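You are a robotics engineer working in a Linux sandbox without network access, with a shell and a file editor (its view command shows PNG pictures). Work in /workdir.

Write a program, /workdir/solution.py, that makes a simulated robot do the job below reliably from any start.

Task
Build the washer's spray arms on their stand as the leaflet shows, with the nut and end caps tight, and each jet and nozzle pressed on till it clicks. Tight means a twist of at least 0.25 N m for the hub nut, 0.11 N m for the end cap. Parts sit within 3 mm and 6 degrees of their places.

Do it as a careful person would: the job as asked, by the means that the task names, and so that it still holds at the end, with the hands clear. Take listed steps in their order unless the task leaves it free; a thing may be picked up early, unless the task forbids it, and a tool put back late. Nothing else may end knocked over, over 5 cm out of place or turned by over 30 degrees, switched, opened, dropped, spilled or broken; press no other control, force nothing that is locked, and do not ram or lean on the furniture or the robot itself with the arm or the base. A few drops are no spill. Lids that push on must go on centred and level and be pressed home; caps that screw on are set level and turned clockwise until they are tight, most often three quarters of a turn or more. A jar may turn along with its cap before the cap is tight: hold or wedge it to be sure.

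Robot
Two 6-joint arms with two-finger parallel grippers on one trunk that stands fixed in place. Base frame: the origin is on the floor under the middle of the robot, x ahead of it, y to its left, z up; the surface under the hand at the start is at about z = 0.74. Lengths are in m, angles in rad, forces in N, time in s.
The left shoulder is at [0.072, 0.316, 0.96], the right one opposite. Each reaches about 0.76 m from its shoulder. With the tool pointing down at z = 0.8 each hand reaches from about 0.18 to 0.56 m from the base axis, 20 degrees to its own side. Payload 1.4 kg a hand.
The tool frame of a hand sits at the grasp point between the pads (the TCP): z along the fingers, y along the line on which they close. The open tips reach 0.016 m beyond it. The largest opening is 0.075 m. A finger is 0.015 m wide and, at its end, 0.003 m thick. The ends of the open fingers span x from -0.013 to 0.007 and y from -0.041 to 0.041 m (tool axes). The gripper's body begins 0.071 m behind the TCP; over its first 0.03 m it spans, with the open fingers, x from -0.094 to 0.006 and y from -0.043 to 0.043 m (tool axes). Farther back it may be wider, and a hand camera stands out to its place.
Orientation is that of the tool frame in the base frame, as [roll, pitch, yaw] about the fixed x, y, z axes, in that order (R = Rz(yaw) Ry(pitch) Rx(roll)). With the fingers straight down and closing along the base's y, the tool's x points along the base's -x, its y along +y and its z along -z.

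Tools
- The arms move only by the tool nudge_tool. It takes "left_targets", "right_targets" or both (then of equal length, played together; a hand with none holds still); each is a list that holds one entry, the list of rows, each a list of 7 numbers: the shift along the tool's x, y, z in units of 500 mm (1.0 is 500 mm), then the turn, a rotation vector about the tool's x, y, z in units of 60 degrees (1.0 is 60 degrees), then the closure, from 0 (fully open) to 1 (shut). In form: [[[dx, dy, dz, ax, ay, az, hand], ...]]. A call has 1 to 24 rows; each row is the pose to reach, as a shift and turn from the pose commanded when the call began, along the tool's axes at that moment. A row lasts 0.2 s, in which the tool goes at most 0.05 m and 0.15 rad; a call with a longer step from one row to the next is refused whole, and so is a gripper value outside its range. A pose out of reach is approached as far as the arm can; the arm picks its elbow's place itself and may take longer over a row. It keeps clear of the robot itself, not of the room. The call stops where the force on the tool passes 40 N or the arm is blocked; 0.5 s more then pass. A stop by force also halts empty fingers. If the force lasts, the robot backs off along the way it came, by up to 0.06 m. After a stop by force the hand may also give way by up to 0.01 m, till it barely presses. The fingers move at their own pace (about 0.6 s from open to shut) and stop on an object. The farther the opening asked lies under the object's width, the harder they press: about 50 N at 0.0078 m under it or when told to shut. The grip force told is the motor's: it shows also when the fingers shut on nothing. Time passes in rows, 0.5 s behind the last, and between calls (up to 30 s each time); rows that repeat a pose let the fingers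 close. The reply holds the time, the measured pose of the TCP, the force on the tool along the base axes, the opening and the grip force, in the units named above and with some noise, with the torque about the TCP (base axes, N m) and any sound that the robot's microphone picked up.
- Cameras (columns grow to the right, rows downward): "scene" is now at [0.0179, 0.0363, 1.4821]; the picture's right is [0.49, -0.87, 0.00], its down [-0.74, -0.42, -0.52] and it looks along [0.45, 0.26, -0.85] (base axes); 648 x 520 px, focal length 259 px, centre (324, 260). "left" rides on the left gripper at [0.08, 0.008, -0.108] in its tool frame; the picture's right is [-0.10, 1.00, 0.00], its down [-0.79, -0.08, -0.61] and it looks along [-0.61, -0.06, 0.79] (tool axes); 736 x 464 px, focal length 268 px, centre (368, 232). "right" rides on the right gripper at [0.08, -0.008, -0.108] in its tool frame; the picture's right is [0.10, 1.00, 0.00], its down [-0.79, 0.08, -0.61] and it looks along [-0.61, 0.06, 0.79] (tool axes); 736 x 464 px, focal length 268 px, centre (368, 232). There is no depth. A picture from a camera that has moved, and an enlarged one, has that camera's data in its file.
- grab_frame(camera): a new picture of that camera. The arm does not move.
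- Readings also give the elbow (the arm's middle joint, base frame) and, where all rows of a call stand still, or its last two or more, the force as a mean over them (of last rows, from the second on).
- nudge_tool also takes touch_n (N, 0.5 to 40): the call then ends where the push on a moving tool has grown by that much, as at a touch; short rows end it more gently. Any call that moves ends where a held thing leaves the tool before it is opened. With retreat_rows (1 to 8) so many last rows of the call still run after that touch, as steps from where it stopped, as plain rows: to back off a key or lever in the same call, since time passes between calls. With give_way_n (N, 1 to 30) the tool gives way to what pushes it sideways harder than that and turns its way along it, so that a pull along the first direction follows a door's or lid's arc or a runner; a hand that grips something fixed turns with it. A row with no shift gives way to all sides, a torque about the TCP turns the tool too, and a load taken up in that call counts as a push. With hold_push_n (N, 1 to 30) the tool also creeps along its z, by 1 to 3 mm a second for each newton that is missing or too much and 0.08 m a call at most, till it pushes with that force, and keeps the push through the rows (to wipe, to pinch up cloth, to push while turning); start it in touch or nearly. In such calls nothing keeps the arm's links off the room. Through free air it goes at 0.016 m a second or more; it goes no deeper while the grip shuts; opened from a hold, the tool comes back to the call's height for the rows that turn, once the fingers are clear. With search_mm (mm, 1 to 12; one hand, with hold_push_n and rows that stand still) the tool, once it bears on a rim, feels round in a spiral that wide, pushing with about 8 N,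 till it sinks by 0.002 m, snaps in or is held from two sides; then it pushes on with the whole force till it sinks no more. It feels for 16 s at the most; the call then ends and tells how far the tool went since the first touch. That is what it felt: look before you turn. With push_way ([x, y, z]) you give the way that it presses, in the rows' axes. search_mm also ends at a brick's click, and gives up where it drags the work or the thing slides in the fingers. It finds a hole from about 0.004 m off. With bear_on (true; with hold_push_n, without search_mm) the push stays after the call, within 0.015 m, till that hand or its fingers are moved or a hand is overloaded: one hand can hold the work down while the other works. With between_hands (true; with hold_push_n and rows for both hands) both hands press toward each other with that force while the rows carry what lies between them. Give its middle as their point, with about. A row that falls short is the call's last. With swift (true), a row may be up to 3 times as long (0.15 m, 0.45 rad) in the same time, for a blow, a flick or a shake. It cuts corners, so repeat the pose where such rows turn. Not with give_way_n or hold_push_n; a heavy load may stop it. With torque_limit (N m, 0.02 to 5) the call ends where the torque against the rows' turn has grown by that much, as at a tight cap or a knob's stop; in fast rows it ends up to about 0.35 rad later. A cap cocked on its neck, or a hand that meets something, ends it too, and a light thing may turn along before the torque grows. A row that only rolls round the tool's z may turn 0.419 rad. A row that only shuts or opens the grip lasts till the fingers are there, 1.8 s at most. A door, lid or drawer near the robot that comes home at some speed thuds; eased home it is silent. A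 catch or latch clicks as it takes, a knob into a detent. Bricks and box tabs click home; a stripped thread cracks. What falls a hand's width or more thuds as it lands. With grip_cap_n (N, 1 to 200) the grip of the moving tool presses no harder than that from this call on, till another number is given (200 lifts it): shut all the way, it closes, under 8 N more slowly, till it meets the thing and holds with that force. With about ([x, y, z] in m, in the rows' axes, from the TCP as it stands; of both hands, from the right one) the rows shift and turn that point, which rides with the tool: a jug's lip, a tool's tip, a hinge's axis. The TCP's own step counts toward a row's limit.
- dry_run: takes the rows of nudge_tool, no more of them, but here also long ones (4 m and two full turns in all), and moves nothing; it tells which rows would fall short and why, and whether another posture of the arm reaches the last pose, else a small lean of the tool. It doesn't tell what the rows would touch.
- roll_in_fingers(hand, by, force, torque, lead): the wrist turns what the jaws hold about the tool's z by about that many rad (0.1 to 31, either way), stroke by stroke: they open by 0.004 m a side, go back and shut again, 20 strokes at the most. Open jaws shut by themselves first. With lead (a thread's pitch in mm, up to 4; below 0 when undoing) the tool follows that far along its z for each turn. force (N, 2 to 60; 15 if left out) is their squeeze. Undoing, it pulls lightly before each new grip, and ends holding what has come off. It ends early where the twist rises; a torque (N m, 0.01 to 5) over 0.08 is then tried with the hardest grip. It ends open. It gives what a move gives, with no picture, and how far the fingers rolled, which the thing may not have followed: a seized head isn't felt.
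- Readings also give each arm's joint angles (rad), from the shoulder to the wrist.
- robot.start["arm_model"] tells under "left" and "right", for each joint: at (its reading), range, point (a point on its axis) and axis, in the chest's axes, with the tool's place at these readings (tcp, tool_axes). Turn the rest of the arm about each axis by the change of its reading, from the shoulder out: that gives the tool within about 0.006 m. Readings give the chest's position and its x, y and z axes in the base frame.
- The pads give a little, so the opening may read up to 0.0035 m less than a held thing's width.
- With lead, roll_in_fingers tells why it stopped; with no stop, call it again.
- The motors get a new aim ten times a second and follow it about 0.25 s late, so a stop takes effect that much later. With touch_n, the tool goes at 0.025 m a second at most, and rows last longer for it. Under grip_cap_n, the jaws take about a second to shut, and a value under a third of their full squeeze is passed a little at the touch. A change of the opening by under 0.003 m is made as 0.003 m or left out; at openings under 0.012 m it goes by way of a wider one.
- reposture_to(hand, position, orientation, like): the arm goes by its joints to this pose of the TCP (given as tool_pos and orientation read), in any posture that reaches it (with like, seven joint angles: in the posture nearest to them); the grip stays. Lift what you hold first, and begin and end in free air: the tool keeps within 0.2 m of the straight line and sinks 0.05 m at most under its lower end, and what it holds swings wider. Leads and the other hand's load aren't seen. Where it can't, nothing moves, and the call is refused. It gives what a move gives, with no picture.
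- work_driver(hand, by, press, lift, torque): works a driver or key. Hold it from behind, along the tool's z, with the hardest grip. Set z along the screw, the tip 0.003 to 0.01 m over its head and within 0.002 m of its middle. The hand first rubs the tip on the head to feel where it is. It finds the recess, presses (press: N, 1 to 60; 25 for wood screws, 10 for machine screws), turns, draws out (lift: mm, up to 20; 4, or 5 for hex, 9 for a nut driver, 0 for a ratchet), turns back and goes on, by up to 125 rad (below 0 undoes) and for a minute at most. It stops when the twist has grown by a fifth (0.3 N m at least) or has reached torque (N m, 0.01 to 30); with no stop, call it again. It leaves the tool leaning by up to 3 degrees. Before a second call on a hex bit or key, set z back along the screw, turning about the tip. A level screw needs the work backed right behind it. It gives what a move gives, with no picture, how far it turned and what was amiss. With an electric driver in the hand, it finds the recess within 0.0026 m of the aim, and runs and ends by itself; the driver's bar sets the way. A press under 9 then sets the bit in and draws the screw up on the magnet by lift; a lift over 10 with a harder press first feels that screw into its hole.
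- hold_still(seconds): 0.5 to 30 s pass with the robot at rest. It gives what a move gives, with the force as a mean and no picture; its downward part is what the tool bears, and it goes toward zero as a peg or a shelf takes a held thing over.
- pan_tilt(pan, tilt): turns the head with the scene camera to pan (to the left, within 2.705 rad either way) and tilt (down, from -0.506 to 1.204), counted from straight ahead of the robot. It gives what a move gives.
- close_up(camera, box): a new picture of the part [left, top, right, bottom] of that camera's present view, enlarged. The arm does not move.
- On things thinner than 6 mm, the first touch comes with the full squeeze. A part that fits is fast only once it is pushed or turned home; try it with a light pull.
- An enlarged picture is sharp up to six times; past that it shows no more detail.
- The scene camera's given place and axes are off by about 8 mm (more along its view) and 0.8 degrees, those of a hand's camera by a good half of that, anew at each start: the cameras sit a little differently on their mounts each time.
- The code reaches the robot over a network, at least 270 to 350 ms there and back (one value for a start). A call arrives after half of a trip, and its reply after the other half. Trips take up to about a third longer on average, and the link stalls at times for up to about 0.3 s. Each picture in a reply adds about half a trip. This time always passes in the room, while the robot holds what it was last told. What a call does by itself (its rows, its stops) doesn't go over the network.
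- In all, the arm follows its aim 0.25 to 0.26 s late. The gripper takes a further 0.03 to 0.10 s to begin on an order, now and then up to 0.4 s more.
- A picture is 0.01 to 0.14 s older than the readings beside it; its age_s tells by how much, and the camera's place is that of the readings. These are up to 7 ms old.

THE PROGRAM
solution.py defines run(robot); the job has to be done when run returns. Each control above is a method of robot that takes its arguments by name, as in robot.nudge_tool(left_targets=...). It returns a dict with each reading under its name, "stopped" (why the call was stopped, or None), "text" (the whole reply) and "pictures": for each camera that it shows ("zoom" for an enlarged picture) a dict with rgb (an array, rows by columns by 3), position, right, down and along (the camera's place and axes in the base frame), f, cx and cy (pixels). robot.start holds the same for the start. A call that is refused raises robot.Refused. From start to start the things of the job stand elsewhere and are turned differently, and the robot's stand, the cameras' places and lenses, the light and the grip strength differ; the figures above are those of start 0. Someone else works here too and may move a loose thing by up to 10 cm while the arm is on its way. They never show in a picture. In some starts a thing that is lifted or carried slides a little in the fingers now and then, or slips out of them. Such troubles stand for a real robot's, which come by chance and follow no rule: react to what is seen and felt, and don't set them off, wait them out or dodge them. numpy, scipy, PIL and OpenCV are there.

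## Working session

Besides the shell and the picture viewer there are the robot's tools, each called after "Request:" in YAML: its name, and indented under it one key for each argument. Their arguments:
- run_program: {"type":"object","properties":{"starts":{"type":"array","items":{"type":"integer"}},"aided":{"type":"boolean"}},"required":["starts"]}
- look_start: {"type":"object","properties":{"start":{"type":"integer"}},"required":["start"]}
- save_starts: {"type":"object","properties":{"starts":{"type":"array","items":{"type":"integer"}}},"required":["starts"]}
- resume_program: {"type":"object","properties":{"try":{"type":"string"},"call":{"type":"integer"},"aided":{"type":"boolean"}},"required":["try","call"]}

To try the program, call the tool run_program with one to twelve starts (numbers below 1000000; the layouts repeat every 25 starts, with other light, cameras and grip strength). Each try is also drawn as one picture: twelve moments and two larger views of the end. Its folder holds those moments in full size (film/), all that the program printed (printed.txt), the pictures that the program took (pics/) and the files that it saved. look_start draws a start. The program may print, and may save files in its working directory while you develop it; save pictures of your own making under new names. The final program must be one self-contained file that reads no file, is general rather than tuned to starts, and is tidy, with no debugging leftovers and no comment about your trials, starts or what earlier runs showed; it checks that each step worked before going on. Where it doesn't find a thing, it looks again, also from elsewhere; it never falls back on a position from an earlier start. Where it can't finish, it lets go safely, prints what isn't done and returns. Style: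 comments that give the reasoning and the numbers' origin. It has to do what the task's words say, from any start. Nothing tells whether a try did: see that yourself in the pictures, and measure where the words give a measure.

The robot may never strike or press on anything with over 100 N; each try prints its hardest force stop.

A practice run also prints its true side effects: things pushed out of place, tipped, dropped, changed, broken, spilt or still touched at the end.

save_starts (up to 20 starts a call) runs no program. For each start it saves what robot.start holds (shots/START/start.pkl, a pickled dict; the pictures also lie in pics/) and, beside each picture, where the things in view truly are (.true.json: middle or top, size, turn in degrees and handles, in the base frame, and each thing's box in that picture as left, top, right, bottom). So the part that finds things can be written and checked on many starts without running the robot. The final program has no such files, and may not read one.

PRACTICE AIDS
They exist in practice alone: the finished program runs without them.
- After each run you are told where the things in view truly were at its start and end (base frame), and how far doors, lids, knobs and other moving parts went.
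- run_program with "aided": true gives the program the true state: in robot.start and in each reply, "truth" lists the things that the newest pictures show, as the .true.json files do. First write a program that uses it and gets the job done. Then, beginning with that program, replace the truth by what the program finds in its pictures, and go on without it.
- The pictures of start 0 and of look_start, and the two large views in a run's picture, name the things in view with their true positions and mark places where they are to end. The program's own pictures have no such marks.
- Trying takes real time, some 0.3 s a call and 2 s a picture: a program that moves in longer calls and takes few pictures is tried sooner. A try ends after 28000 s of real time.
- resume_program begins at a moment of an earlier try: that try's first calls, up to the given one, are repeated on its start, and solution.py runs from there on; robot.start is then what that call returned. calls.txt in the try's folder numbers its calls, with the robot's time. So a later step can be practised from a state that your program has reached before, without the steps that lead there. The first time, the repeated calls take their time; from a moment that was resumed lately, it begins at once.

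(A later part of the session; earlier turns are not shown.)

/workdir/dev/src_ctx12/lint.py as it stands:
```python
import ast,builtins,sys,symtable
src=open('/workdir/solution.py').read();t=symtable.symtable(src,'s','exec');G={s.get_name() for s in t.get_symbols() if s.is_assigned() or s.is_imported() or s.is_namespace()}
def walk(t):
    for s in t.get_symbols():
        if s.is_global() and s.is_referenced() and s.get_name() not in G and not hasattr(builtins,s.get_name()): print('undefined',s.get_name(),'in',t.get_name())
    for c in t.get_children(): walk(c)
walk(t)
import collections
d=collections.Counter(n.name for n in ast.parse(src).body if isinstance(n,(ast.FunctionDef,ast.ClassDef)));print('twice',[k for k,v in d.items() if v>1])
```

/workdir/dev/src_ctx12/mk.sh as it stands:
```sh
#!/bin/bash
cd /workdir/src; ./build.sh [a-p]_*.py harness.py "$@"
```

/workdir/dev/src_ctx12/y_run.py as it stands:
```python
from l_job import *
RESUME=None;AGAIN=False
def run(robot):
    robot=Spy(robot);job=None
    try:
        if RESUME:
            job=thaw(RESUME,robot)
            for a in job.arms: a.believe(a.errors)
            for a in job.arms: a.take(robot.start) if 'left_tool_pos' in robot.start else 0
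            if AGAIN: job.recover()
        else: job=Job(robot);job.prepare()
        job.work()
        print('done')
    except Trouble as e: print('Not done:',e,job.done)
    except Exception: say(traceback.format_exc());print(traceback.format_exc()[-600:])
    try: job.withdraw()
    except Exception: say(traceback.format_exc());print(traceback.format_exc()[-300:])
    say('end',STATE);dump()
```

```bash
cd /workdir/src; ls; wc -l [a-p]_*.py; ./mk.sh y_run.py; python lint.py; cat k_survey.py
```

```text
a_geo.py
b_vis.py
build.sh
c_parts.py
d_arm.py
dbg.py
e_plan.py
ed.py
f.sh
f_cal.py
fake.py
g_find.py
h_bench.py
harness.py
i_hands.py
j_mount.py
k_survey.py
l_job.py
lay.py
lint.py
m.py
mk.sh
o.sh
r1.py
r2.py
r3.py
r4.py
replay.py
s.sh
shp.py
shp2.py
sv.py
t1.py
t10.py
t11.py
t12.py
t13.py
t14.py
t15.py
t16.py
t17.py
t18.py
t19.py
t2.py
t20.py
t21.py
t22.py
t23.py
t24.py
t25.py
t26.py
t27.py
t28.py
t29.py
t3.py
t30.py
t31.py
t32.py
t33.py
t34.py
t35.py
t36.py
t37.py
t38.py
t39.py
t4.py
t40.py
t41.py
t42.py
t43.py
t44.py
t45.py
t46.py
t47.py
t48.py
t49.py
t5.py
t50.py
t51.py
t52.py
t53.py
t54.py
t55.py
t56.py
t57.py
t58.py
t59.py
t6.py
t60.py
t61.py
t62.py
t63.py
t7.py
t8.py
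t9.py
w.txt
w1.txt
w2.txt
x_truth.py
y_e10.py
y_e11.py
y_e12.py
y_e13.py
y_e14.py
y_e7.py
y_e8.py
y_e9.py
y_p1.py
y_run.py
y_s1.py
z_exp.py
    82 a_geo.py
   278 b_vis.py
    89 c_parts.py
   370 d_arm.py
   228 e_plan.py
    96 f_cal.py
    91 g_find.py
   266 h_bench.py
   303 i_hands.py
   258 j_mount.py
   280 k_survey.py
   166 l_job.py
  2507 total
twice []
from j_mount import *
# ---------------------------------------------------------------- finding things in plan views

STARK = 10      # grey levels a pixel; the boards and the plate stand out far more than shadows do


def blur(image, sigma):
    return cv2.GaussianBlur(image, (0, 0), sigma)


def peaks(score, plan, z, apart, count):
    """The places of the highest local maxima of a score over a plan, and their scores."""
    v, u = np.nonzero((score >= cv2.dilate(score, np.ones((2 * int(apart) + 1,) * 2))) & (score > 0))
    k = np.argsort(-score[v, u])[:count]
    return list(zip(plan.on_level(np.c_[u[k], v[k]], z), score[v, u][k]))


def mosaic(views, X, half, grain):
    """One plan from pictures that were taken from one place, each laid over those before it."""
    plan = views[0].patch(X, half, grain, -UP)
    for view in views[1:]:
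        tile = view.patch(X, half, grain, -UP)
        k = tile.valid > 0
        if k.any():
            # The exposure differs from picture to picture.
            plan.image[k] = tile.image[k] * np.median((plan.image[k][::50] + 1) / (tile.image[k][::50] + 1), 0)
    return plan


def find_stand(view):
    """The stand is the blue patch within reach that has the plate's outline."""
    grain = 4 * MM
    plan = view.patch(np.array([0.3, 0, TABLE]), 0.55, grain, -UP)
    blue = np.log(plan.image + 20) @ np.float32(BLUE) * plan.valid
    search, tries = Search(plan, BLUE, STARK), []
    for X, score in peaks(blur(blue, 0.035 / grain) - blur(blue, 0.09 / grain), plan, TABLE + 0.014, 0.08 / grain, 3):
        for yaw in np.arange(0, 180, 4) * DEG:
            rating, T = search.best(STAND.shape[:1], pose(rz(yaw), [*X[:2], TABLE]), 0.05)
            tries.append((rating * score ** 2, rating, T))
    _, rating, T = max(tries, key=first, default=(0, 0, None))
    say('   rating', rating)  #DBG
    if rating < 0.25:
        raise Trouble('the stand is not in sight')
    return T


def find_boards(view, stand):
    """The frame of the two boards, which lie 0.61 m apart with the stand between them."""
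    search = Search(view.patch(stand[:3, 3], 0.65, 4 * MM, -UP), DARK, STARK)
    both = [block(0, y, 175, 110, 8) for y in (305, -305)]
    rating, T = max((search.best(both, pose(rz(heading_of(stand[:3, 3]) + yaw), stand[:3, 3]), 0.16, 200)
                     for yaw in np.arange(-70, 71, 2) * DEG), key=first)
    say('   rating', rating)  #DBG
    if rating < 0.25:
        raise Trouble('the boards are not in sight')
    return T


def fit_flat(plan, shape, T, tint, spread):
    """The pose of a thing that lies flat near T and its weight matrix, or None. A camera that is not yet
    levelled sees it off in height and lean as well, by `spread` times 15 mm and 1 degree."""
    search, away = Search(plan.patch(T[:3, 3], 0.27, 3 * MM, -UP), tint, STARK), unit(T[:3, 3] - plan.eye)
    T = max((search.best(shape[:1], moved(T, np.r_[away * d * spread, UP * yaw]), 0.045, 200)
             for yaw in np.arange(-8, 9, 2) * DEG for d in np.arange(-5, 6) * 0.012), key=first)[1]
    prior = stiffness(np.eye(3), [0.02, 0.02, 0.015 * spread], [spread * DEG, spread * DEG, 0.1])
    rough = refine([plan], shape[:1], T, T, prior, np.array([10, 8, 6, 4, 3]) * MM, tint)[0]
    T, share, H = refine([plan], shape, rough, T, prior, np.array([3, 2, 2]) * MM, None if shape[1:] else tint, 500)
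    say('   flat', round(share, 2), mmdeg(diff(T, level(T)))[2:5], mmdeg(np.sqrt(np.diag(np.linalg.inv(H)))))  #DBG
    return (T, H) if share > 0.65 else None


def levelling(camera, fits):
    """The camera's error, as the least motion of it that lays these things flat on the table."""
    x = np.zeros(6)
    for _ in range(4):
        H, pull = stiffness(camera[:3, :3], [0.006, 0.006, 0.015], DEG), np.zeros(6)
        for T, weight in fits:
            J = np.eye(6)[2:5] + np.outer([1, 0, 0], np.r_[0, 0, 0, np.cross((T - camera)[:3, 3], UP)])
            W = np.linalg.inv(np.linalg.inv(weight)[2:5, 2:5] + np.diag([1.5 * MM, 0.3 * DEG, 0.3 * DEG]) ** 2)
            miss = diff(level(T), T)[2:5]
            W /= 1 + (miss - J @ x) @ W @ (miss - J @ x) / 4 * x.any()
            H, pull = H + J.T @ W @ J, pull + J.T @ W @ miss
        x = np.linalg.solve(H, pull)
    return moved(camera, x) @ inv(camera)


def covered(view, things, margin):
    """The pixels that these things take up, widened by so many pixels."""
    mask = np.zeros_like(view.valid)
    for shape, T in things:
        for piece in shape:
            X = apply(inv(view.T) @ T, piece.points)
            uv = X[:, :2] / np.maximum(X[:, 2:], 0.05) * view.f + view.centre
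            cv2.fillConvexPoly(mask, cv2.convexHull(np.rint(uv).astype(np.int32)), 1)
    return cv2.dilate(mask, np.ones((2 * int(margin) + 1,) * 2)) > 0


def standing_out(plan, grain, slabs):
    """How the colours differ from the ground's, which is the median of the 70 mm around once
    the slabs on the table have been evened out."""
    colours = np.log(plan.image + 20)
    for slab in slabs:
        inside = covered(plan, [slab], 0) & (plan.valid > 0)
        outside = covered(plan, [slab], 0.03 / grain) & (plan.valid > 0) & ~inside
        if inside.any() and outside.any():
            colours[inside] += np.median(colours[outside], 0) - np.median(colours[inside], 0)
    return colours - cv2.medianBlur(np.uint8(colours * 36 + 0.5), 2 * int(0.035 / grain) + 1) / np.float32(36)


def find_arm(plan, bench, kind):
    """The best place for a spray arm in the plan: its rating and pose."""
    tries = []
    for X in apply(bench.frame, [[x, y, 0.012] for x in (-0.2, 0.15) for y in (-0.4, 0, 0.4)]):
        tile = plan.patch(X, 0.42, 2.5 * MM, -UP)
        tile.valid[covered(tile, tile.hiders, 1)] = 0
        search = Search(tile, None, 2.5)
        # What is hidden is now blank in the picture; the shape has to slide over it whole.
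        tile.hiders, tile.valid[:] = [], 1
        tries += [search.best(kind.shape, pose(rz(yaw), X), 0.24, 200) for yaw in np.arange(0, 180, 2.5) * DEG]
    places = []
    for _, T in sorted(tries, key=first, reverse=True):
        if len(places) < 4 and bench.on_table(T[:3, 3], 0) and all(norm((T - P)[:3, 3]) > 0.03 for P in places):
            places.append(T)
    return max((locate(plan, kind, middle(kind, T), bench.ground(kind), 0.02, attitudes(kind, T[:3, :3])) for T in places),
               key=first, default=(0, bench.frame))


def find_parts(plan, bench, lenience=0.):
    """Adds to the bench as many of the missing parts as the plan shows. The most distinct kinds
    go first, and what is found is left out of the later searches."""
    wanted, grain = bench.missing(), 2 * MM
    standing = bench.assembly(bench.stand) + [(STAND.shape[1:], bench.stand.T)]
    plan = plan.behind(bench.fixtures + standing + [(part.kind.shape, part.T) for part in bench.loose()])
    coarse = plan.patch(plan.on_level(plan.size // 2, TABLE + 0.015), plan.size[0] / 2 * MM, grain, -UP)
    colours = standing_out(coarse, grain, [(BOARD, T) for T in bench.boards] + [(STAND.shape[:1], bench.stand.T)])
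    pixels = np.moveaxis(np.indices(coarse.size), 0, -1).swapaxes(0, 1)
    colours[(coarse.valid == 0) | ~bench.on_table(coarse.on_level(pixels, TABLE), 0.02)] = 0
    for kind, hue in ((WASH_ARM, None), (RINSE_ARM, None), (JET, BLUE), (NOZZLE, RED), (SPACER, GREEN),
                      (WASHER, None), (RING, None), (CAP, DARK), (NUT, None)):
        count, fits = wanted.count(kind), []
        if count and not kind.round:
            fits = [find_arm(plan, bench, kind)]
        elif count:
            colours[covered(coarse, plan.hiders, 2)] = 0
            score = blur(norm(colours) if hue is None else colours @ np.float32(hue), 0.55 * kind.radius / grain)
            ground = bench.ground(kind)
            for X, strength in peaks(score, coarse, TABLE + 0.015, kind.radius / grain, count + (6 if hue is None else 2)):
                rating, T = locate(plan, kind, X, ground, 0.5 * kind.radius + 0.006, attitudes(kind, None))
                fits.append((rating - 0.15 + min(strength, 0.5 if hue is None else 0.35) / 2, T))
                say('      cand', kind.name, round(rating, 2), round(strength, 2), X)  #DBG
        fits = [(rating - 0.12 * bench.let_down(kind, middle(kind, T)), T) for rating, T in fits]
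        for rating, T in sorted(fits, key=first, reverse=True):
            part = Part(kind, squared(kind, T, bench.ground(kind)))
            # From its side, a cap has the size and the darkness of the hole in an arm's hub.
            doubtful = kind is CAP and abs(T[2, 2]) < 0.7 and not all(k.round for k in bench.missing())
            if count and not doubtful and bench.room_for(part) and rating > kind.convincing + kind.lookalike - lenience:
                count -= 1
                bench.parts.append(part)
                plan.hiders.append((kind.shape, T))
                say('   found', kind.name, round(rating, 2), part.middle, round(angle_between(T[:3, 2], UP) / DEG))  #DBG


# ---------------------------------------------------------------- looking over the table

def silhouette(arm):
    """Hulls round the arm's links, wide enough for an arm that is not yet calibrated."""
    T, joints, axes = forward(arm.side, arm.q + arm.twist(arm.q, 0))
    kink = joints[2] + 0.06 * unit(np.cross(joints[3] - joints[2], axes[2]))
    ball = np.vstack([circle(np.sqrt(1 - z * z), z, n=8) for z in (-0.9, 0, 0.9)]) / MM
    chain = [(joints[1], 0.065), (joints[2], 0.05), (kink, 0.045), (joints[3], 0.045), (T[:3, 3], 0.07)]
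    return [Solid(np.vstack([a + r * ball, b + s * ball])) for (a, r), (b, s) in zip(chain, chain[1:])], arm.base


class Head:
    """The scene camera, with what is known of the error in its mount."""

    def __init__(self, robot, arms):
        self.robot, self.arms, self.error, self.whole = robot, arms, np.eye(4), None

    def view(self, X=None):
        """The whole picture, or enlarged round the points X; the arms are left out."""
        box = None
        if X is not None:
            uv = View.of(self.whole, camera_pose(self.whole) @ self.error).project(X)
            size = np.ptp(uv, axis=0) * [np.shape(self.whole['rgb'])[0] / np.shape(self.whole['rgb'])[1], 1]
            box = zoom_box(self.whole, (uv.min(0) + uv.max(0)) / 2, size.max())
        picture = snapshot(self.robot, 'scene', box)
        if X is None:
            self.whole = picture
        view = View.of(picture, camera_pose(picture) @ self.error)
        view.valid[covered(view, [silhouette(arm) for arm in self.arms], 0)] = 0
        return view

    def tiles(self, frame):
        """The table in six close-ups, which are twice as sharp as the whole picture."""
        return [self.view(apply(frame, oblong(180, 240, 0) + [x, y, 0])) for x in (-0.205, 0.095) for y in (-0.42, 0, 0.42)]


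def first_look(head):
    """Finds the stand and the boards, levels the camera by them, and finds the parts."""
    for pan in (None, 0., 0.8, -0.8):
        if pan is not None:
            head.robot.pan_tilt(pan=pan, tilt=1.)
        whole = head.view()
        try:
            stand = find_stand(whole)
            frame = find_boards(whole, stand)
            break
        except Trouble as trouble:
            print(trouble)
    else:
        raise Trouble('found the stand and the boards nowhere')
    views = [whole] + head.tiles(frame)
    plan = mosaic(views, frame[:3, 3], 0.7, MM)
    fits = [fit_flat(plan, STAND.shape, stand, BLUE, 1) or (stand, None)]
    fits += [fit_flat(plan, BOARD, T, DARK, 1) or (T, None) for T in (frame @ pose(p=[0, y, 0]) for y in BOARD_Y)]
    correction = levelling(whole.T, [fit for fit in fits if fit[1] is not None])
    head.error = head.error @ inv(whole.T) @ correction @ whole.T
    for view in views:
        view.T = correction @ view.T
    stand, *boards = (level(correction @ T) for T, _ in fits)
    bench = Bench(stand, level(correction @ frame), boards)
    plan = mosaic(views, bench.frame[:3, 3] + 0.015 * UP, 0.7, MM)
    find_parts(plan, bench)
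    show_bench(plan, bench)  #DBG
    return bench


def see_stand_from_afar(head, bench, views):
    """Finds the stand anew, wherever it may have been pushed. Gives how far that is."""
    before = bench.stand.T
    plan = mosaic(views, before[:3, 3], 0.4, MM)
    for look in (lambda: before, lambda: find_stand(views[0])):
        bench.stand.T = look()
        # The plate looks the same both ways round, but what is on it may not.
        bench.stand.T = bench.stand.T @ pose(rz(np.pi * (bench.stand.T[:3, 0] @ before[:3, 0] < 0)))
        fit = fit_flat(plan.behind(bench.assembly(bench.stand)), STAND.shape, bench.stand.T, BLUE, 0.15)
        bench.stand.T = level(fit[0]) if fit else before
        if fit:
            return norm((bench.stand.T - before)[:3, 3])
    return 0.


def survey(head, bench, lenience):
    """Finds all that lies loose anew."""
    for arm in head.arms:
        park(arm, bench)
    views = [head.view()] + head.tiles(bench.frame)
    see_stand_from_afar(head, bench, views)
    plan = mosaic(views, bench.frame[:3, 3] + 0.015 * UP, 0.7, MM)
    hidden = [part for part in bench.loose() if not part.perched and not bench.let_down(part.kind, part.middle)
              and not plan.shows(plan.project(apply(part.T, part.kind.skin))).all()]
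    bench.parts = [part for part in bench.parts if part.seat or part.perched]
    # Doubtful finds come last, lest a part be taken for a missing one that looks much like it.
    for allowed in sorted({0, lenience}):
        find_parts(plan, bench, allowed)
    # What the parked arms hide is taken to lie where it did, till a hand camera tells otherwise.
    for part in hidden:
        if part.kind in bench.missing() and bench.room_for(part):
            bench.parts.append(part)
    show_bench(plan, bench)  #DBG


def search(arms, bench):
    """Goes over the table with the hand cameras, for parts that the head cannot see."""
    grid = [(0, 0.305), (0, -0.305), (-0.2, 0), (-0.25, 0.28), (-0.05, 0.54), (0.2, 0.42),
            (-0.25, -0.28), (-0.05, -0.54), (0.2, -0.42), (0.05, 0), (-0.28, 0.54), (-0.28, -0.54)]
    for X in apply(bench.frame, np.c_[grid, np.full(len(grid), 0.015)]):
        if not bench.missing():
            return
        arm = min(arms, key=lambda arm: norm(X - shoulder(arm.side)))
        if go_to_any(arm, viewpoints(arm, X, bench.relief(), 0.3), bench):
            view = arm.look()
            view.valid[covered(view, view.hiders, 4)] = 0
            plan = view.behind([]).patch(X, 0.25, MM, -UP)
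            for i, T in enumerate(bench.boards):
                fit = norm(T[:3, 3] - X) < 0.1 and fit_flat(plan, BOARD, T, DARK, 0.2)
                bench.boards[i] = level(fit[0]) if fit else T
            find_parts(plan, bench, -0.06)      # from so near, a real part rates higher
            show_bench(plan, bench)  #DBG
```

```bash
cd /workdir/runs/036_start31; ls dbg | tail -60; ls ck | tail -10; cat /workdir/src/f.sh /workdir/src/s.sh
```

```text
0810_308_bench.jpg
0814_309_seat_0.84.jpg
0814_311_seat_0.84.jpg
0814_313_mounted_jet_0.04.jpg
0816_315_bench.jpg
0819_316_bench.jpg
0821_317_bench.jpg
0824_318_bench.jpg
0826_319_bench.jpg
0829_320_bench.jpg
0831_321_bench.jpg
0833_322_bench.jpg
0835_323_bench.jpg
0837_324_bench.jpg
0842_325_bench.jpg
0851_326_bench.jpg
0855_327_seat_0.84.jpg
0855_329_seat_0.84.jpg
0855_331_mounted_jet_0.05.jpg
0857_333_bench.jpg
0860_334_bench.jpg
0862_335_bench.jpg
0865_336_bench.jpg
0867_337_bench.jpg
0870_338_bench.jpg
0872_339_bench.jpg
0874_340_bench.jpg
0876_341_bench.jpg
0878_342_bench.jpg
0883_343_bench.jpg
0892_344_bench.jpg
0896_345_seat_0.86.jpg
0896_347_seat_0.86.jpg
0896_349_mounted_jet_0.06.jpg
0898_351_bench.jpg
0901_352_bench.jpg
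0903_353_bench.jpg
0906_354_bench.jpg
0908_355_bench.jpg
0911_356_bench.jpg
0913_357_bench.jpg
0915_358_bench.jpg
0917_359_bench.jpg
0919_360_bench.jpg
0924_361_bench.jpg
0933_362_bench.jpg
0937_363_seat_0.84.jpg
0937_365_seat_0.84.jpg
0937_367_mounted_jet_0.07.jpg
0939_369_bench.jpg
0942_370_bench.jpg
0944_371_bench.jpg
0947_372_bench.jpg
0949_373_bench.jpg
0952_374_bench.jpg
0954_375_bench.jpg
0956_376_bench.jpg
0958_377_bench.jpg
0960_378_bench.jpg
0965_379_bench.jpg
0625.pkl
0658.pkl
0689.pkl
0718.pkl
0760.pkl
0801.pkl
0842.pkl
0883.pkl
0924.pkl
0965.pkl
#!/bin/bash
# f.sh run start lines [extra exclusions]
sed -n $3p /workdir/runs/$1_start$2/out.txt | sed 's/  */ /g' | grep -v "locate\|cand \|flat \|True \[\|found \|torque_limit\|board ${4:+\|$4}" | cut -c1-${W:-170}
#!/bin/bash
cd /workdir/runs; for d in $1_start*; do echo "== $d"; grep -n "SETBACK\|REFUSED\|NOT ON\|stopped\|out of reach\| rake \|thud\|Error" $d/out.txt | grep -v "torque" | sed 's/  */ /g; s/[(]\(.[a-z_]*.\), [0-9]*[)]/\1/g' | tr -d "'" | cut -c1-${W:-200}; done
```

```bash
cd /workdir/src; python m.py 036_start31 '093[9]_369_bench,094*_bench,095*_bench,096*_bench' 4 0.5; cat m.py; ls -la /workdir/pics/a.png
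```

```text
['0094_011_bench.jpg', '0939_369_bench.jpg', '0942_370_bench.jpg', '0944_371_bench.jpg', '0947_372_bench.jpg', '0949_373_bench.jpg', '0952_374_bench.jpg', '0954_375_bench.jpg', '0956_376_bench.jpg', '0958_377_bench.jpg', '0960_378_bench.jpg', '0965_379_bench.jpg']
import sys,glob,os
from dbg import mont
# m.py run pattern[,pattern] cols scale
d=sys.argv[1];d='rep' if d=='rep' else d;d=sorted(glob.glob('/workdir/runs/%s*'%d))[-1] if d!='last' else sorted(glob.glob('/workdir/runs/[0-9]*'))[-1]
fs=sorted(set(sum([glob.glob(d+'/dbg/*'+p+'*') for p in sys.argv[2].split(',')],[])))
if len(sys.argv)>5: fs=eval('fs[%s]'%sys.argv[5])
print([os.path.basename(f) for f in fs]);mont(fs,cols=int(sys.argv[3]),scale=float(sys.argv[4]))
-rw-r--r-- 1 agent agent 722526 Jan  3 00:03 /workdir/pics/a.png
```

```bash
cd /workdir/src; cat e_plan.py
```

```text
from d_arm import *
# ---------------------------------------------------------------- room for the hand

CELL, CORNER, CELLS = 0.002, np.array([-0.3, -1.0]), (700, 1100)
FRONT = 0.165       # of the robot's own body, which overhangs the table up to z = 0.885
TRUNK = ([block(-35, 0, 200, 470, 145)], pose(p=TABLE * UP))
# The robot keeps 8 mm off it by its own readings, which may be another 10 mm out.
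NEAR_TRUNK = ([block(-35, 0, 218, 485, 160)], TRUNK[1])


def cells(X):
    return (np.asarray(X)[..., :2] - CORNER) / CELL


class Relief:
    """The height of everything on the table, as a map. All of it stands on the table, so a
    hand that is clear somewhere can also get there from straight above."""

    MARGINS = (0.002, 0.006, 0.012, 0.024)

    def __init__(self, fixed, things):
        self.heights = fixed.copy()
        for shape, T in things:
            for piece in shape:
                if isinstance(piece, Solid):
                    X = apply(T, piece.points)
                    corners = cv2.convexHull(np.rint(cells(X)[:, ::-1]).astype(np.int32))
                    u, v, w, h = cv2.boundingRect(corners)
                    window = self.heights[max(v, 0):v + h, max(u, 0):u + w]
                    layer = cv2.fillConvexPoly(np.zeros_like(window), corners - [max(u, 0), max(v, 0)],
                                               float(X[:, 2].max())) if window.size else 0
                    np.maximum(window, layer, out=window)
        self.widened = {None: self.heights}

    def height(self, X, margin=None):
        """The highest thing within MARGINS[margin] of each point."""
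        if margin not in self.widened:
            size = 2 * round(self.MARGINS[margin] / CELL) + 1
            self.widened[margin] = cv2.dilate(self.heights, cv2.getStructuringElement(cv2.MORPH_ELLIPSE, (size, size)))
        i, j = np.moveaxis(np.clip(np.rint(cells(X)).astype(int), 0, np.array(CELLS) - 1), -1, 0)
        return self.widened[margin][i, j]

    def gap(self, X, margin):
        """The least height of each row of points over it."""
        return (X[..., 2] - self.height(X, margin)).min(-1)


def finger_points(shut, wide):
    """Points on the fingers' edges while they go from wide to shut: near the tips, and above."""
    points = []
    for z in (16, 11, 5, -2, -10, -20, -31, -42, -52, -62):
        back, front, thick = (np.interp(-z, [-f[0] for f in FINGER], [f[k] for f in FINGER]) for k in (1, 2, 3))
        points += [(x, side * y, z) for x in (back, front) + ((0,) if z == 16 else ()) for side in (1, -1)
                   for y in (shut / MM / 2 + 2, wide / MM / 2 + thick)]
    points = np.array(points) * MM
    return points[points[:, 2] > 0], points[points[:, 2] < 0]


# The palm, the camera on its bar, and the wrist motors, in the tool's axes.
BODY = np.array([(x, y, -68) for x in (-95, -70, -45, -22, 0) for y in (-42, -21, 0, 21, 42)]
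                + [(x, y, z) for x, z in ((101, -127), (83, -107), (73, -125)) for y in (-22, 0, 22)]
                + [(x, 0, -120) for x in (15, 35, 55)]
                + [(-44 + 62 * np.cos(a), 62 * np.sin(a), z) for z in (-160, -200)
                   for a in np.arange(12) * np.pi / 6]) * MM


def forearm_points(side, q):
    """Points along the underside of the arm, from the elbow to the wrist."""
    lean, slope = q[..., 1, None], (q[..., 1] + q[..., 2] - KINK)[..., None]
    along = np.linspace(0, FOREARM, 8)
    r = 0.02 + UPPER_ARM * np.sin(lean) + along * np.sin(slope)
    z = UPPER_ARM * np.cos(lean) + along * np.cos(slope) - 0.06
    return np.stack([r * np.cos(q[..., :1]), r * np.sin(q[..., :1]), z], -1) + shoulder(side)


def cramped(side, q, hand, strictness=1.):
    """Whether points of the hand come within 0.085 m of the axis of the arm's own pedestal or upper
    arm (the robot refuses from about 0.065 m on), or hand or forearm near the other arm or the neck."""
    X = (hand - shoulder(side)) @ rz(q[..., 0])
    pedestal = norm(X[..., :2]) ** 2 + np.maximum(X[..., 2], 0) ** 2
    X = (X - [0.02, 0, 0]) @ ry(q[..., 1])
    upper_arm = norm(X[..., :2]) ** 2 + (X[..., 2] - np.clip(X[..., 2], 0, UPPER_ARM)) ** 2
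    X = np.concatenate([hand, forearm_points(side, q)], -2)[..., :2]
    others = np.minimum(norm(X - shoulder(-side)[:2]) / 0.16, norm(X) / 0.13)
    return np.minimum(np.sqrt(np.minimum(pedestal, upper_arm)).min(-1) / 0.085, others.min(-1)) < strictness


def effort(arm, T, relief, shut, wide, upright=True):
    """How awkward each of these poses is for the arm: infinite if out of reach or blocked,
    else growing as the joints near their ends, the hand nears something, or it was stopped there before."""
    q = arm.roughly(T)
    room = leeway(arm.side, q)
    cost = np.full(len(T), np.inf)
    k = room > 0.1
    T, q, room = T[k], q[k], room[k]
    tips, fingers = (apply(T, points) for points in finger_points(shut, wide))
    body = np.concatenate([apply(T, BODY), forearm_points(arm.side, q)], 1)
    # The tips may brush what the part stands on; the rest has to stay above everything.
    blocked = (relief.gap(tips, 0) < -2.2 * MM) | (relief.gap(fingers, 0) < 2 * MM) | (relief.gap(body, 2) < 2 * MM)
    blocked |= cramped(arm.side, q, body[:, :len(BODY)])
    near = (1.0 * (relief.gap(tips, 1) < -2.2 * MM) + 1.0 * (relief.gap(fingers, 1) < 4 * MM)
            + 0.3 * (relief.gap(fingers, 2) < 4 * MM) + 0.7 * (relief.gap(body, 3) < 10 * MM))
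    for P in arm.stops:
        near += 3 * ((norm((T - P)[:, :2, 3]) < 0.06) & (angle_between(T[:, :3, 0], P[:3, 0]) < 0.5))
    cost[k] = np.where(blocked, np.inf, 0.2 / room + near + 3 * upright * T[:, 2, 1] ** 2)
    return cost


def in_sight(relief, eyes, X):
    """Whether nothing stands between each eye and the point X."""
    rays = unit(eyes - X)[:, None] * np.arange(0.03, 0.13, 0.004)[:, None]
    return relief.gap(X + rays, 1) > 0


def raised(arm, T, by, way=UP):
    """The pose that much higher, drawn in toward the shoulder as far as the reach demands."""
    inward = unit((shoulder(arm.side) - T[:3, 3]) * [1, 1, 0])
    options = shift(T, by * (way + np.linspace(0, 1, 11)[:, None] * inward))
    room = leeway(arm.side, arm.roughly(options))
    enough = room >= min(0.15, leeway(arm.side, arm.roughly(T)), room.max()) - 1e-9
    return options[np.argmax(enough)]


def backed(arm, T, by):
    """As `raised`, but in the plane between the fingers, so that a rolled hand passes the part."""
    return raised(arm, T, by, unit(UP - T[2, 1] * T[:3, 1]))


def within_reach(arm, T, give):
    """A pose at the very end of the reach, drawn in by at most `give` if it is beyond."""
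    options = shift(T, np.arange(0, give, MM)[:, None] * unit((shoulder(arm.side) - T[:3, 3]) * [1, 1, 0]))
    inside = leeway(arm.side, arm.roughly(options)) > 0.06
    if not inside.any():
        raise NoWay('the place is beyond the reach of the %s arm' % arm.hand)
    return options[np.argmax(inside)]


def travel(arm, goal, relief, rest=2):
    """Up, across by the joints, and down; as low as is safe, so that a part that slips out
    does not fall far. Close to the shoulder, the hand may have to swing wide."""
    hand = np.vstack(finger_points(arm.width, arm.width) + (BODY,))
    load = np.zeros((0, 3)) if arm.held is None else apply(arm.held.grip, arm.held.kind.skin)
    start, lifts, ways = arm.T, (0, 0.02, 0.04, 0.07, 0.1, 0.14, 0.19), []
    for bulge, (up, down) in itertools.product((0, 0.3, 0.6), sorted(itertools.product(lifts, lifts), key=sum)):
        a, b = raised(arm, start, up), raised(arm, goal, down)
        ends = arm.roughly(np.array([a, b]))
        if leeway(arm.side, ends).min() < 0.02 or ways and bulge > ways[0][-1]:
            continue
        way = swing(*ends, bulge, 6 + int(np.abs(ends[1] - ends[0]).max() / 0.03))
        T = np.array([arm.true_pose(q, 0) for q in way])
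        X = np.concatenate([apply(T, np.vstack([hand, load])), forearm_points(arm.side, way)], 1)
        free = leeway(arm.side, way).min() >= 0.02 and not cramped(arm.side, way, apply(T, BODY), 0.95)[2:-2].any()
        if free and relief.gap(X[2:-2], 0).min() > 0.004:
            # The full margin cannot be had where the way begins or ends beside something tall.
            close = sum(np.sum(X[..., 2] - relief.height(X, margin) < 0.012) * weight for margin, weight in ((3, 1), (2, 5)))
            ways.append((close, up, down, a, b, bulge))
            if not close:
                break
    if not ways:
        raise NoWay('no free way for the %s arm' % arm.hand)
    close, up, down, a, b, bulge = min(ways, key=first)
    if close or bulge: say('   narrow way', close, up, down, bulge)  #DBG
    rise = [arm.angles(P) for P in steps(start, a, 0.03, 0.1)] if up else [arm.q]
    sink = [arm.angles(P) for P in [b] + (steps(b, goal, 0.025, 0.1) if down else [])]
    # The arm runs a quarter second late, so it waits a row at each corner.
    corner = lambda q, lift: [q] * (2 if lift else 1)
    arm.follow(rise + corner(rise[-1], up) + arm.sweep(rise[-1], sink[0], bulge) + corner(sink[0], down) + sink[1:], rest)


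# ---------------------------------------------------------------- grips

TILTS = np.arange(-180, 180, 5) * DEG


def grip_pose(kind, tilt):
    """The tool in the part's frame, `tilt` off its axis. The pads are to cover as much of that
    axis as they can while the corners of the tips, 7 mm to each side, keep off whatever the
    part may stand or lie on."""
    sin, cos = np.sin(tilt), np.cos(tilt)
    height = kind.bite + 7 * MM * abs(sin)
    height = kind.height / 2 if abs(cos) < 0.2 else height if cos > 0 else kind.height - height
    deep = np.sign(sin) * min(6.5 * MM * abs(sin) ** 1.5, kind.radius - 1.5 * MM - 7 * MM * abs(cos))
    R = pointing(0, tilt)
    return pose(R, [deep, 0, height] - R @ TIP)


def opening(kind, roomy):
    return min(kind.width + (0.018 if roomy else 0.009), OPEN)


def spin_level(T):
    """A round part turned about its axis so that its y is level."""
    z = T[:3, 2]
    y = unit(np.cross(UP, z)) if norm(z[:2]) > 1e-3 else np.array([0., 1, 0])
    return pose(np.c_[np.cross(y, z), y, z], T[:3, 3])


def stances(arm, kind, T, relief, extra=None):
    """For each tilt of the grip: the least effort of holding the part where it is at T, the
    tool's pose for it, and whether the fingers may open wide there."""
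    turns = np.arange(0, 360, 15) * DEG if kind.round else np.array([0, np.pi])
    grips = np.array([grip_pose(kind, tilt) for tilt in TILTS])
    P = (spin_level(T) if kind.round else T) @ pose(rz(turns))[None] @ grips[:, None]
    cost = np.full((2,) + P.shape[:2], np.inf)
    k = (P[..., 2, 2] < -np.cos(66 * DEG)) & (np.abs(P[..., 2, 1]) < (0.5 if kind.round else 0.8))
    k &= (np.abs(TILTS) <= kind.most_tilt + 1e-6)[:, None]
    if k.any():
        more = 0 if extra is None else extra(arm, P[k])
        for roomy in (0, 1):
            cost[roomy][k] = effort(arm, P[k], relief, kind.width, opening(kind, roomy)) + more + 0.6 * (1 - roomy)
    spin, rows = cost.min(0).argmin(1), np.arange(len(TILTS))
    return cost.min(0)[rows, spin], P[rows, spin], cost[:, rows, spin].argmin(0)


def viewpoints(arm, X, relief, distance=0.2):
    """Poses from which the hand's camera sees X past the fingertips, the best first."""
    toward = heading_of(X - shoulder(arm.side))
    heading, tilt, far = (a.ravel() for a in np.meshgrid(np.arange(-90, 91, 15) * DEG, np.arange(-15, 50, 10) * DEG,
                                                         distance * np.array([1, 1.2, 1.5, 2])))
    R = pointing(toward + heading, tilt)
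    sight = R @ arm.lens[:3, :3] @ unit(np.array([0, -0.36, 1]))
    T = pose(R, X - sight * far[:, None] - R @ arm.lens[:3, 3])
    cost = effort(arm, T, relief, OPEN, OPEN) + 3 * far / distance + 3 * sight[:, 2] + 0.2 * np.abs(heading)
    cost += 3 * np.maximum(0, 0.35 - angle_between(sight, -UP))      # a slant shows which end is up
    low = relief.gap(apply(T, np.vstack(finger_points(OPEN, OPEN) + (BODY,))), 3) < 0.025
    cost[low | ~in_sight(relief, apply(T, [arm.lens[:3, 3]])[:, 0], X)] = np.inf
    return [T[i] for i in np.argsort(cost) if np.isfinite(cost[i])]
```

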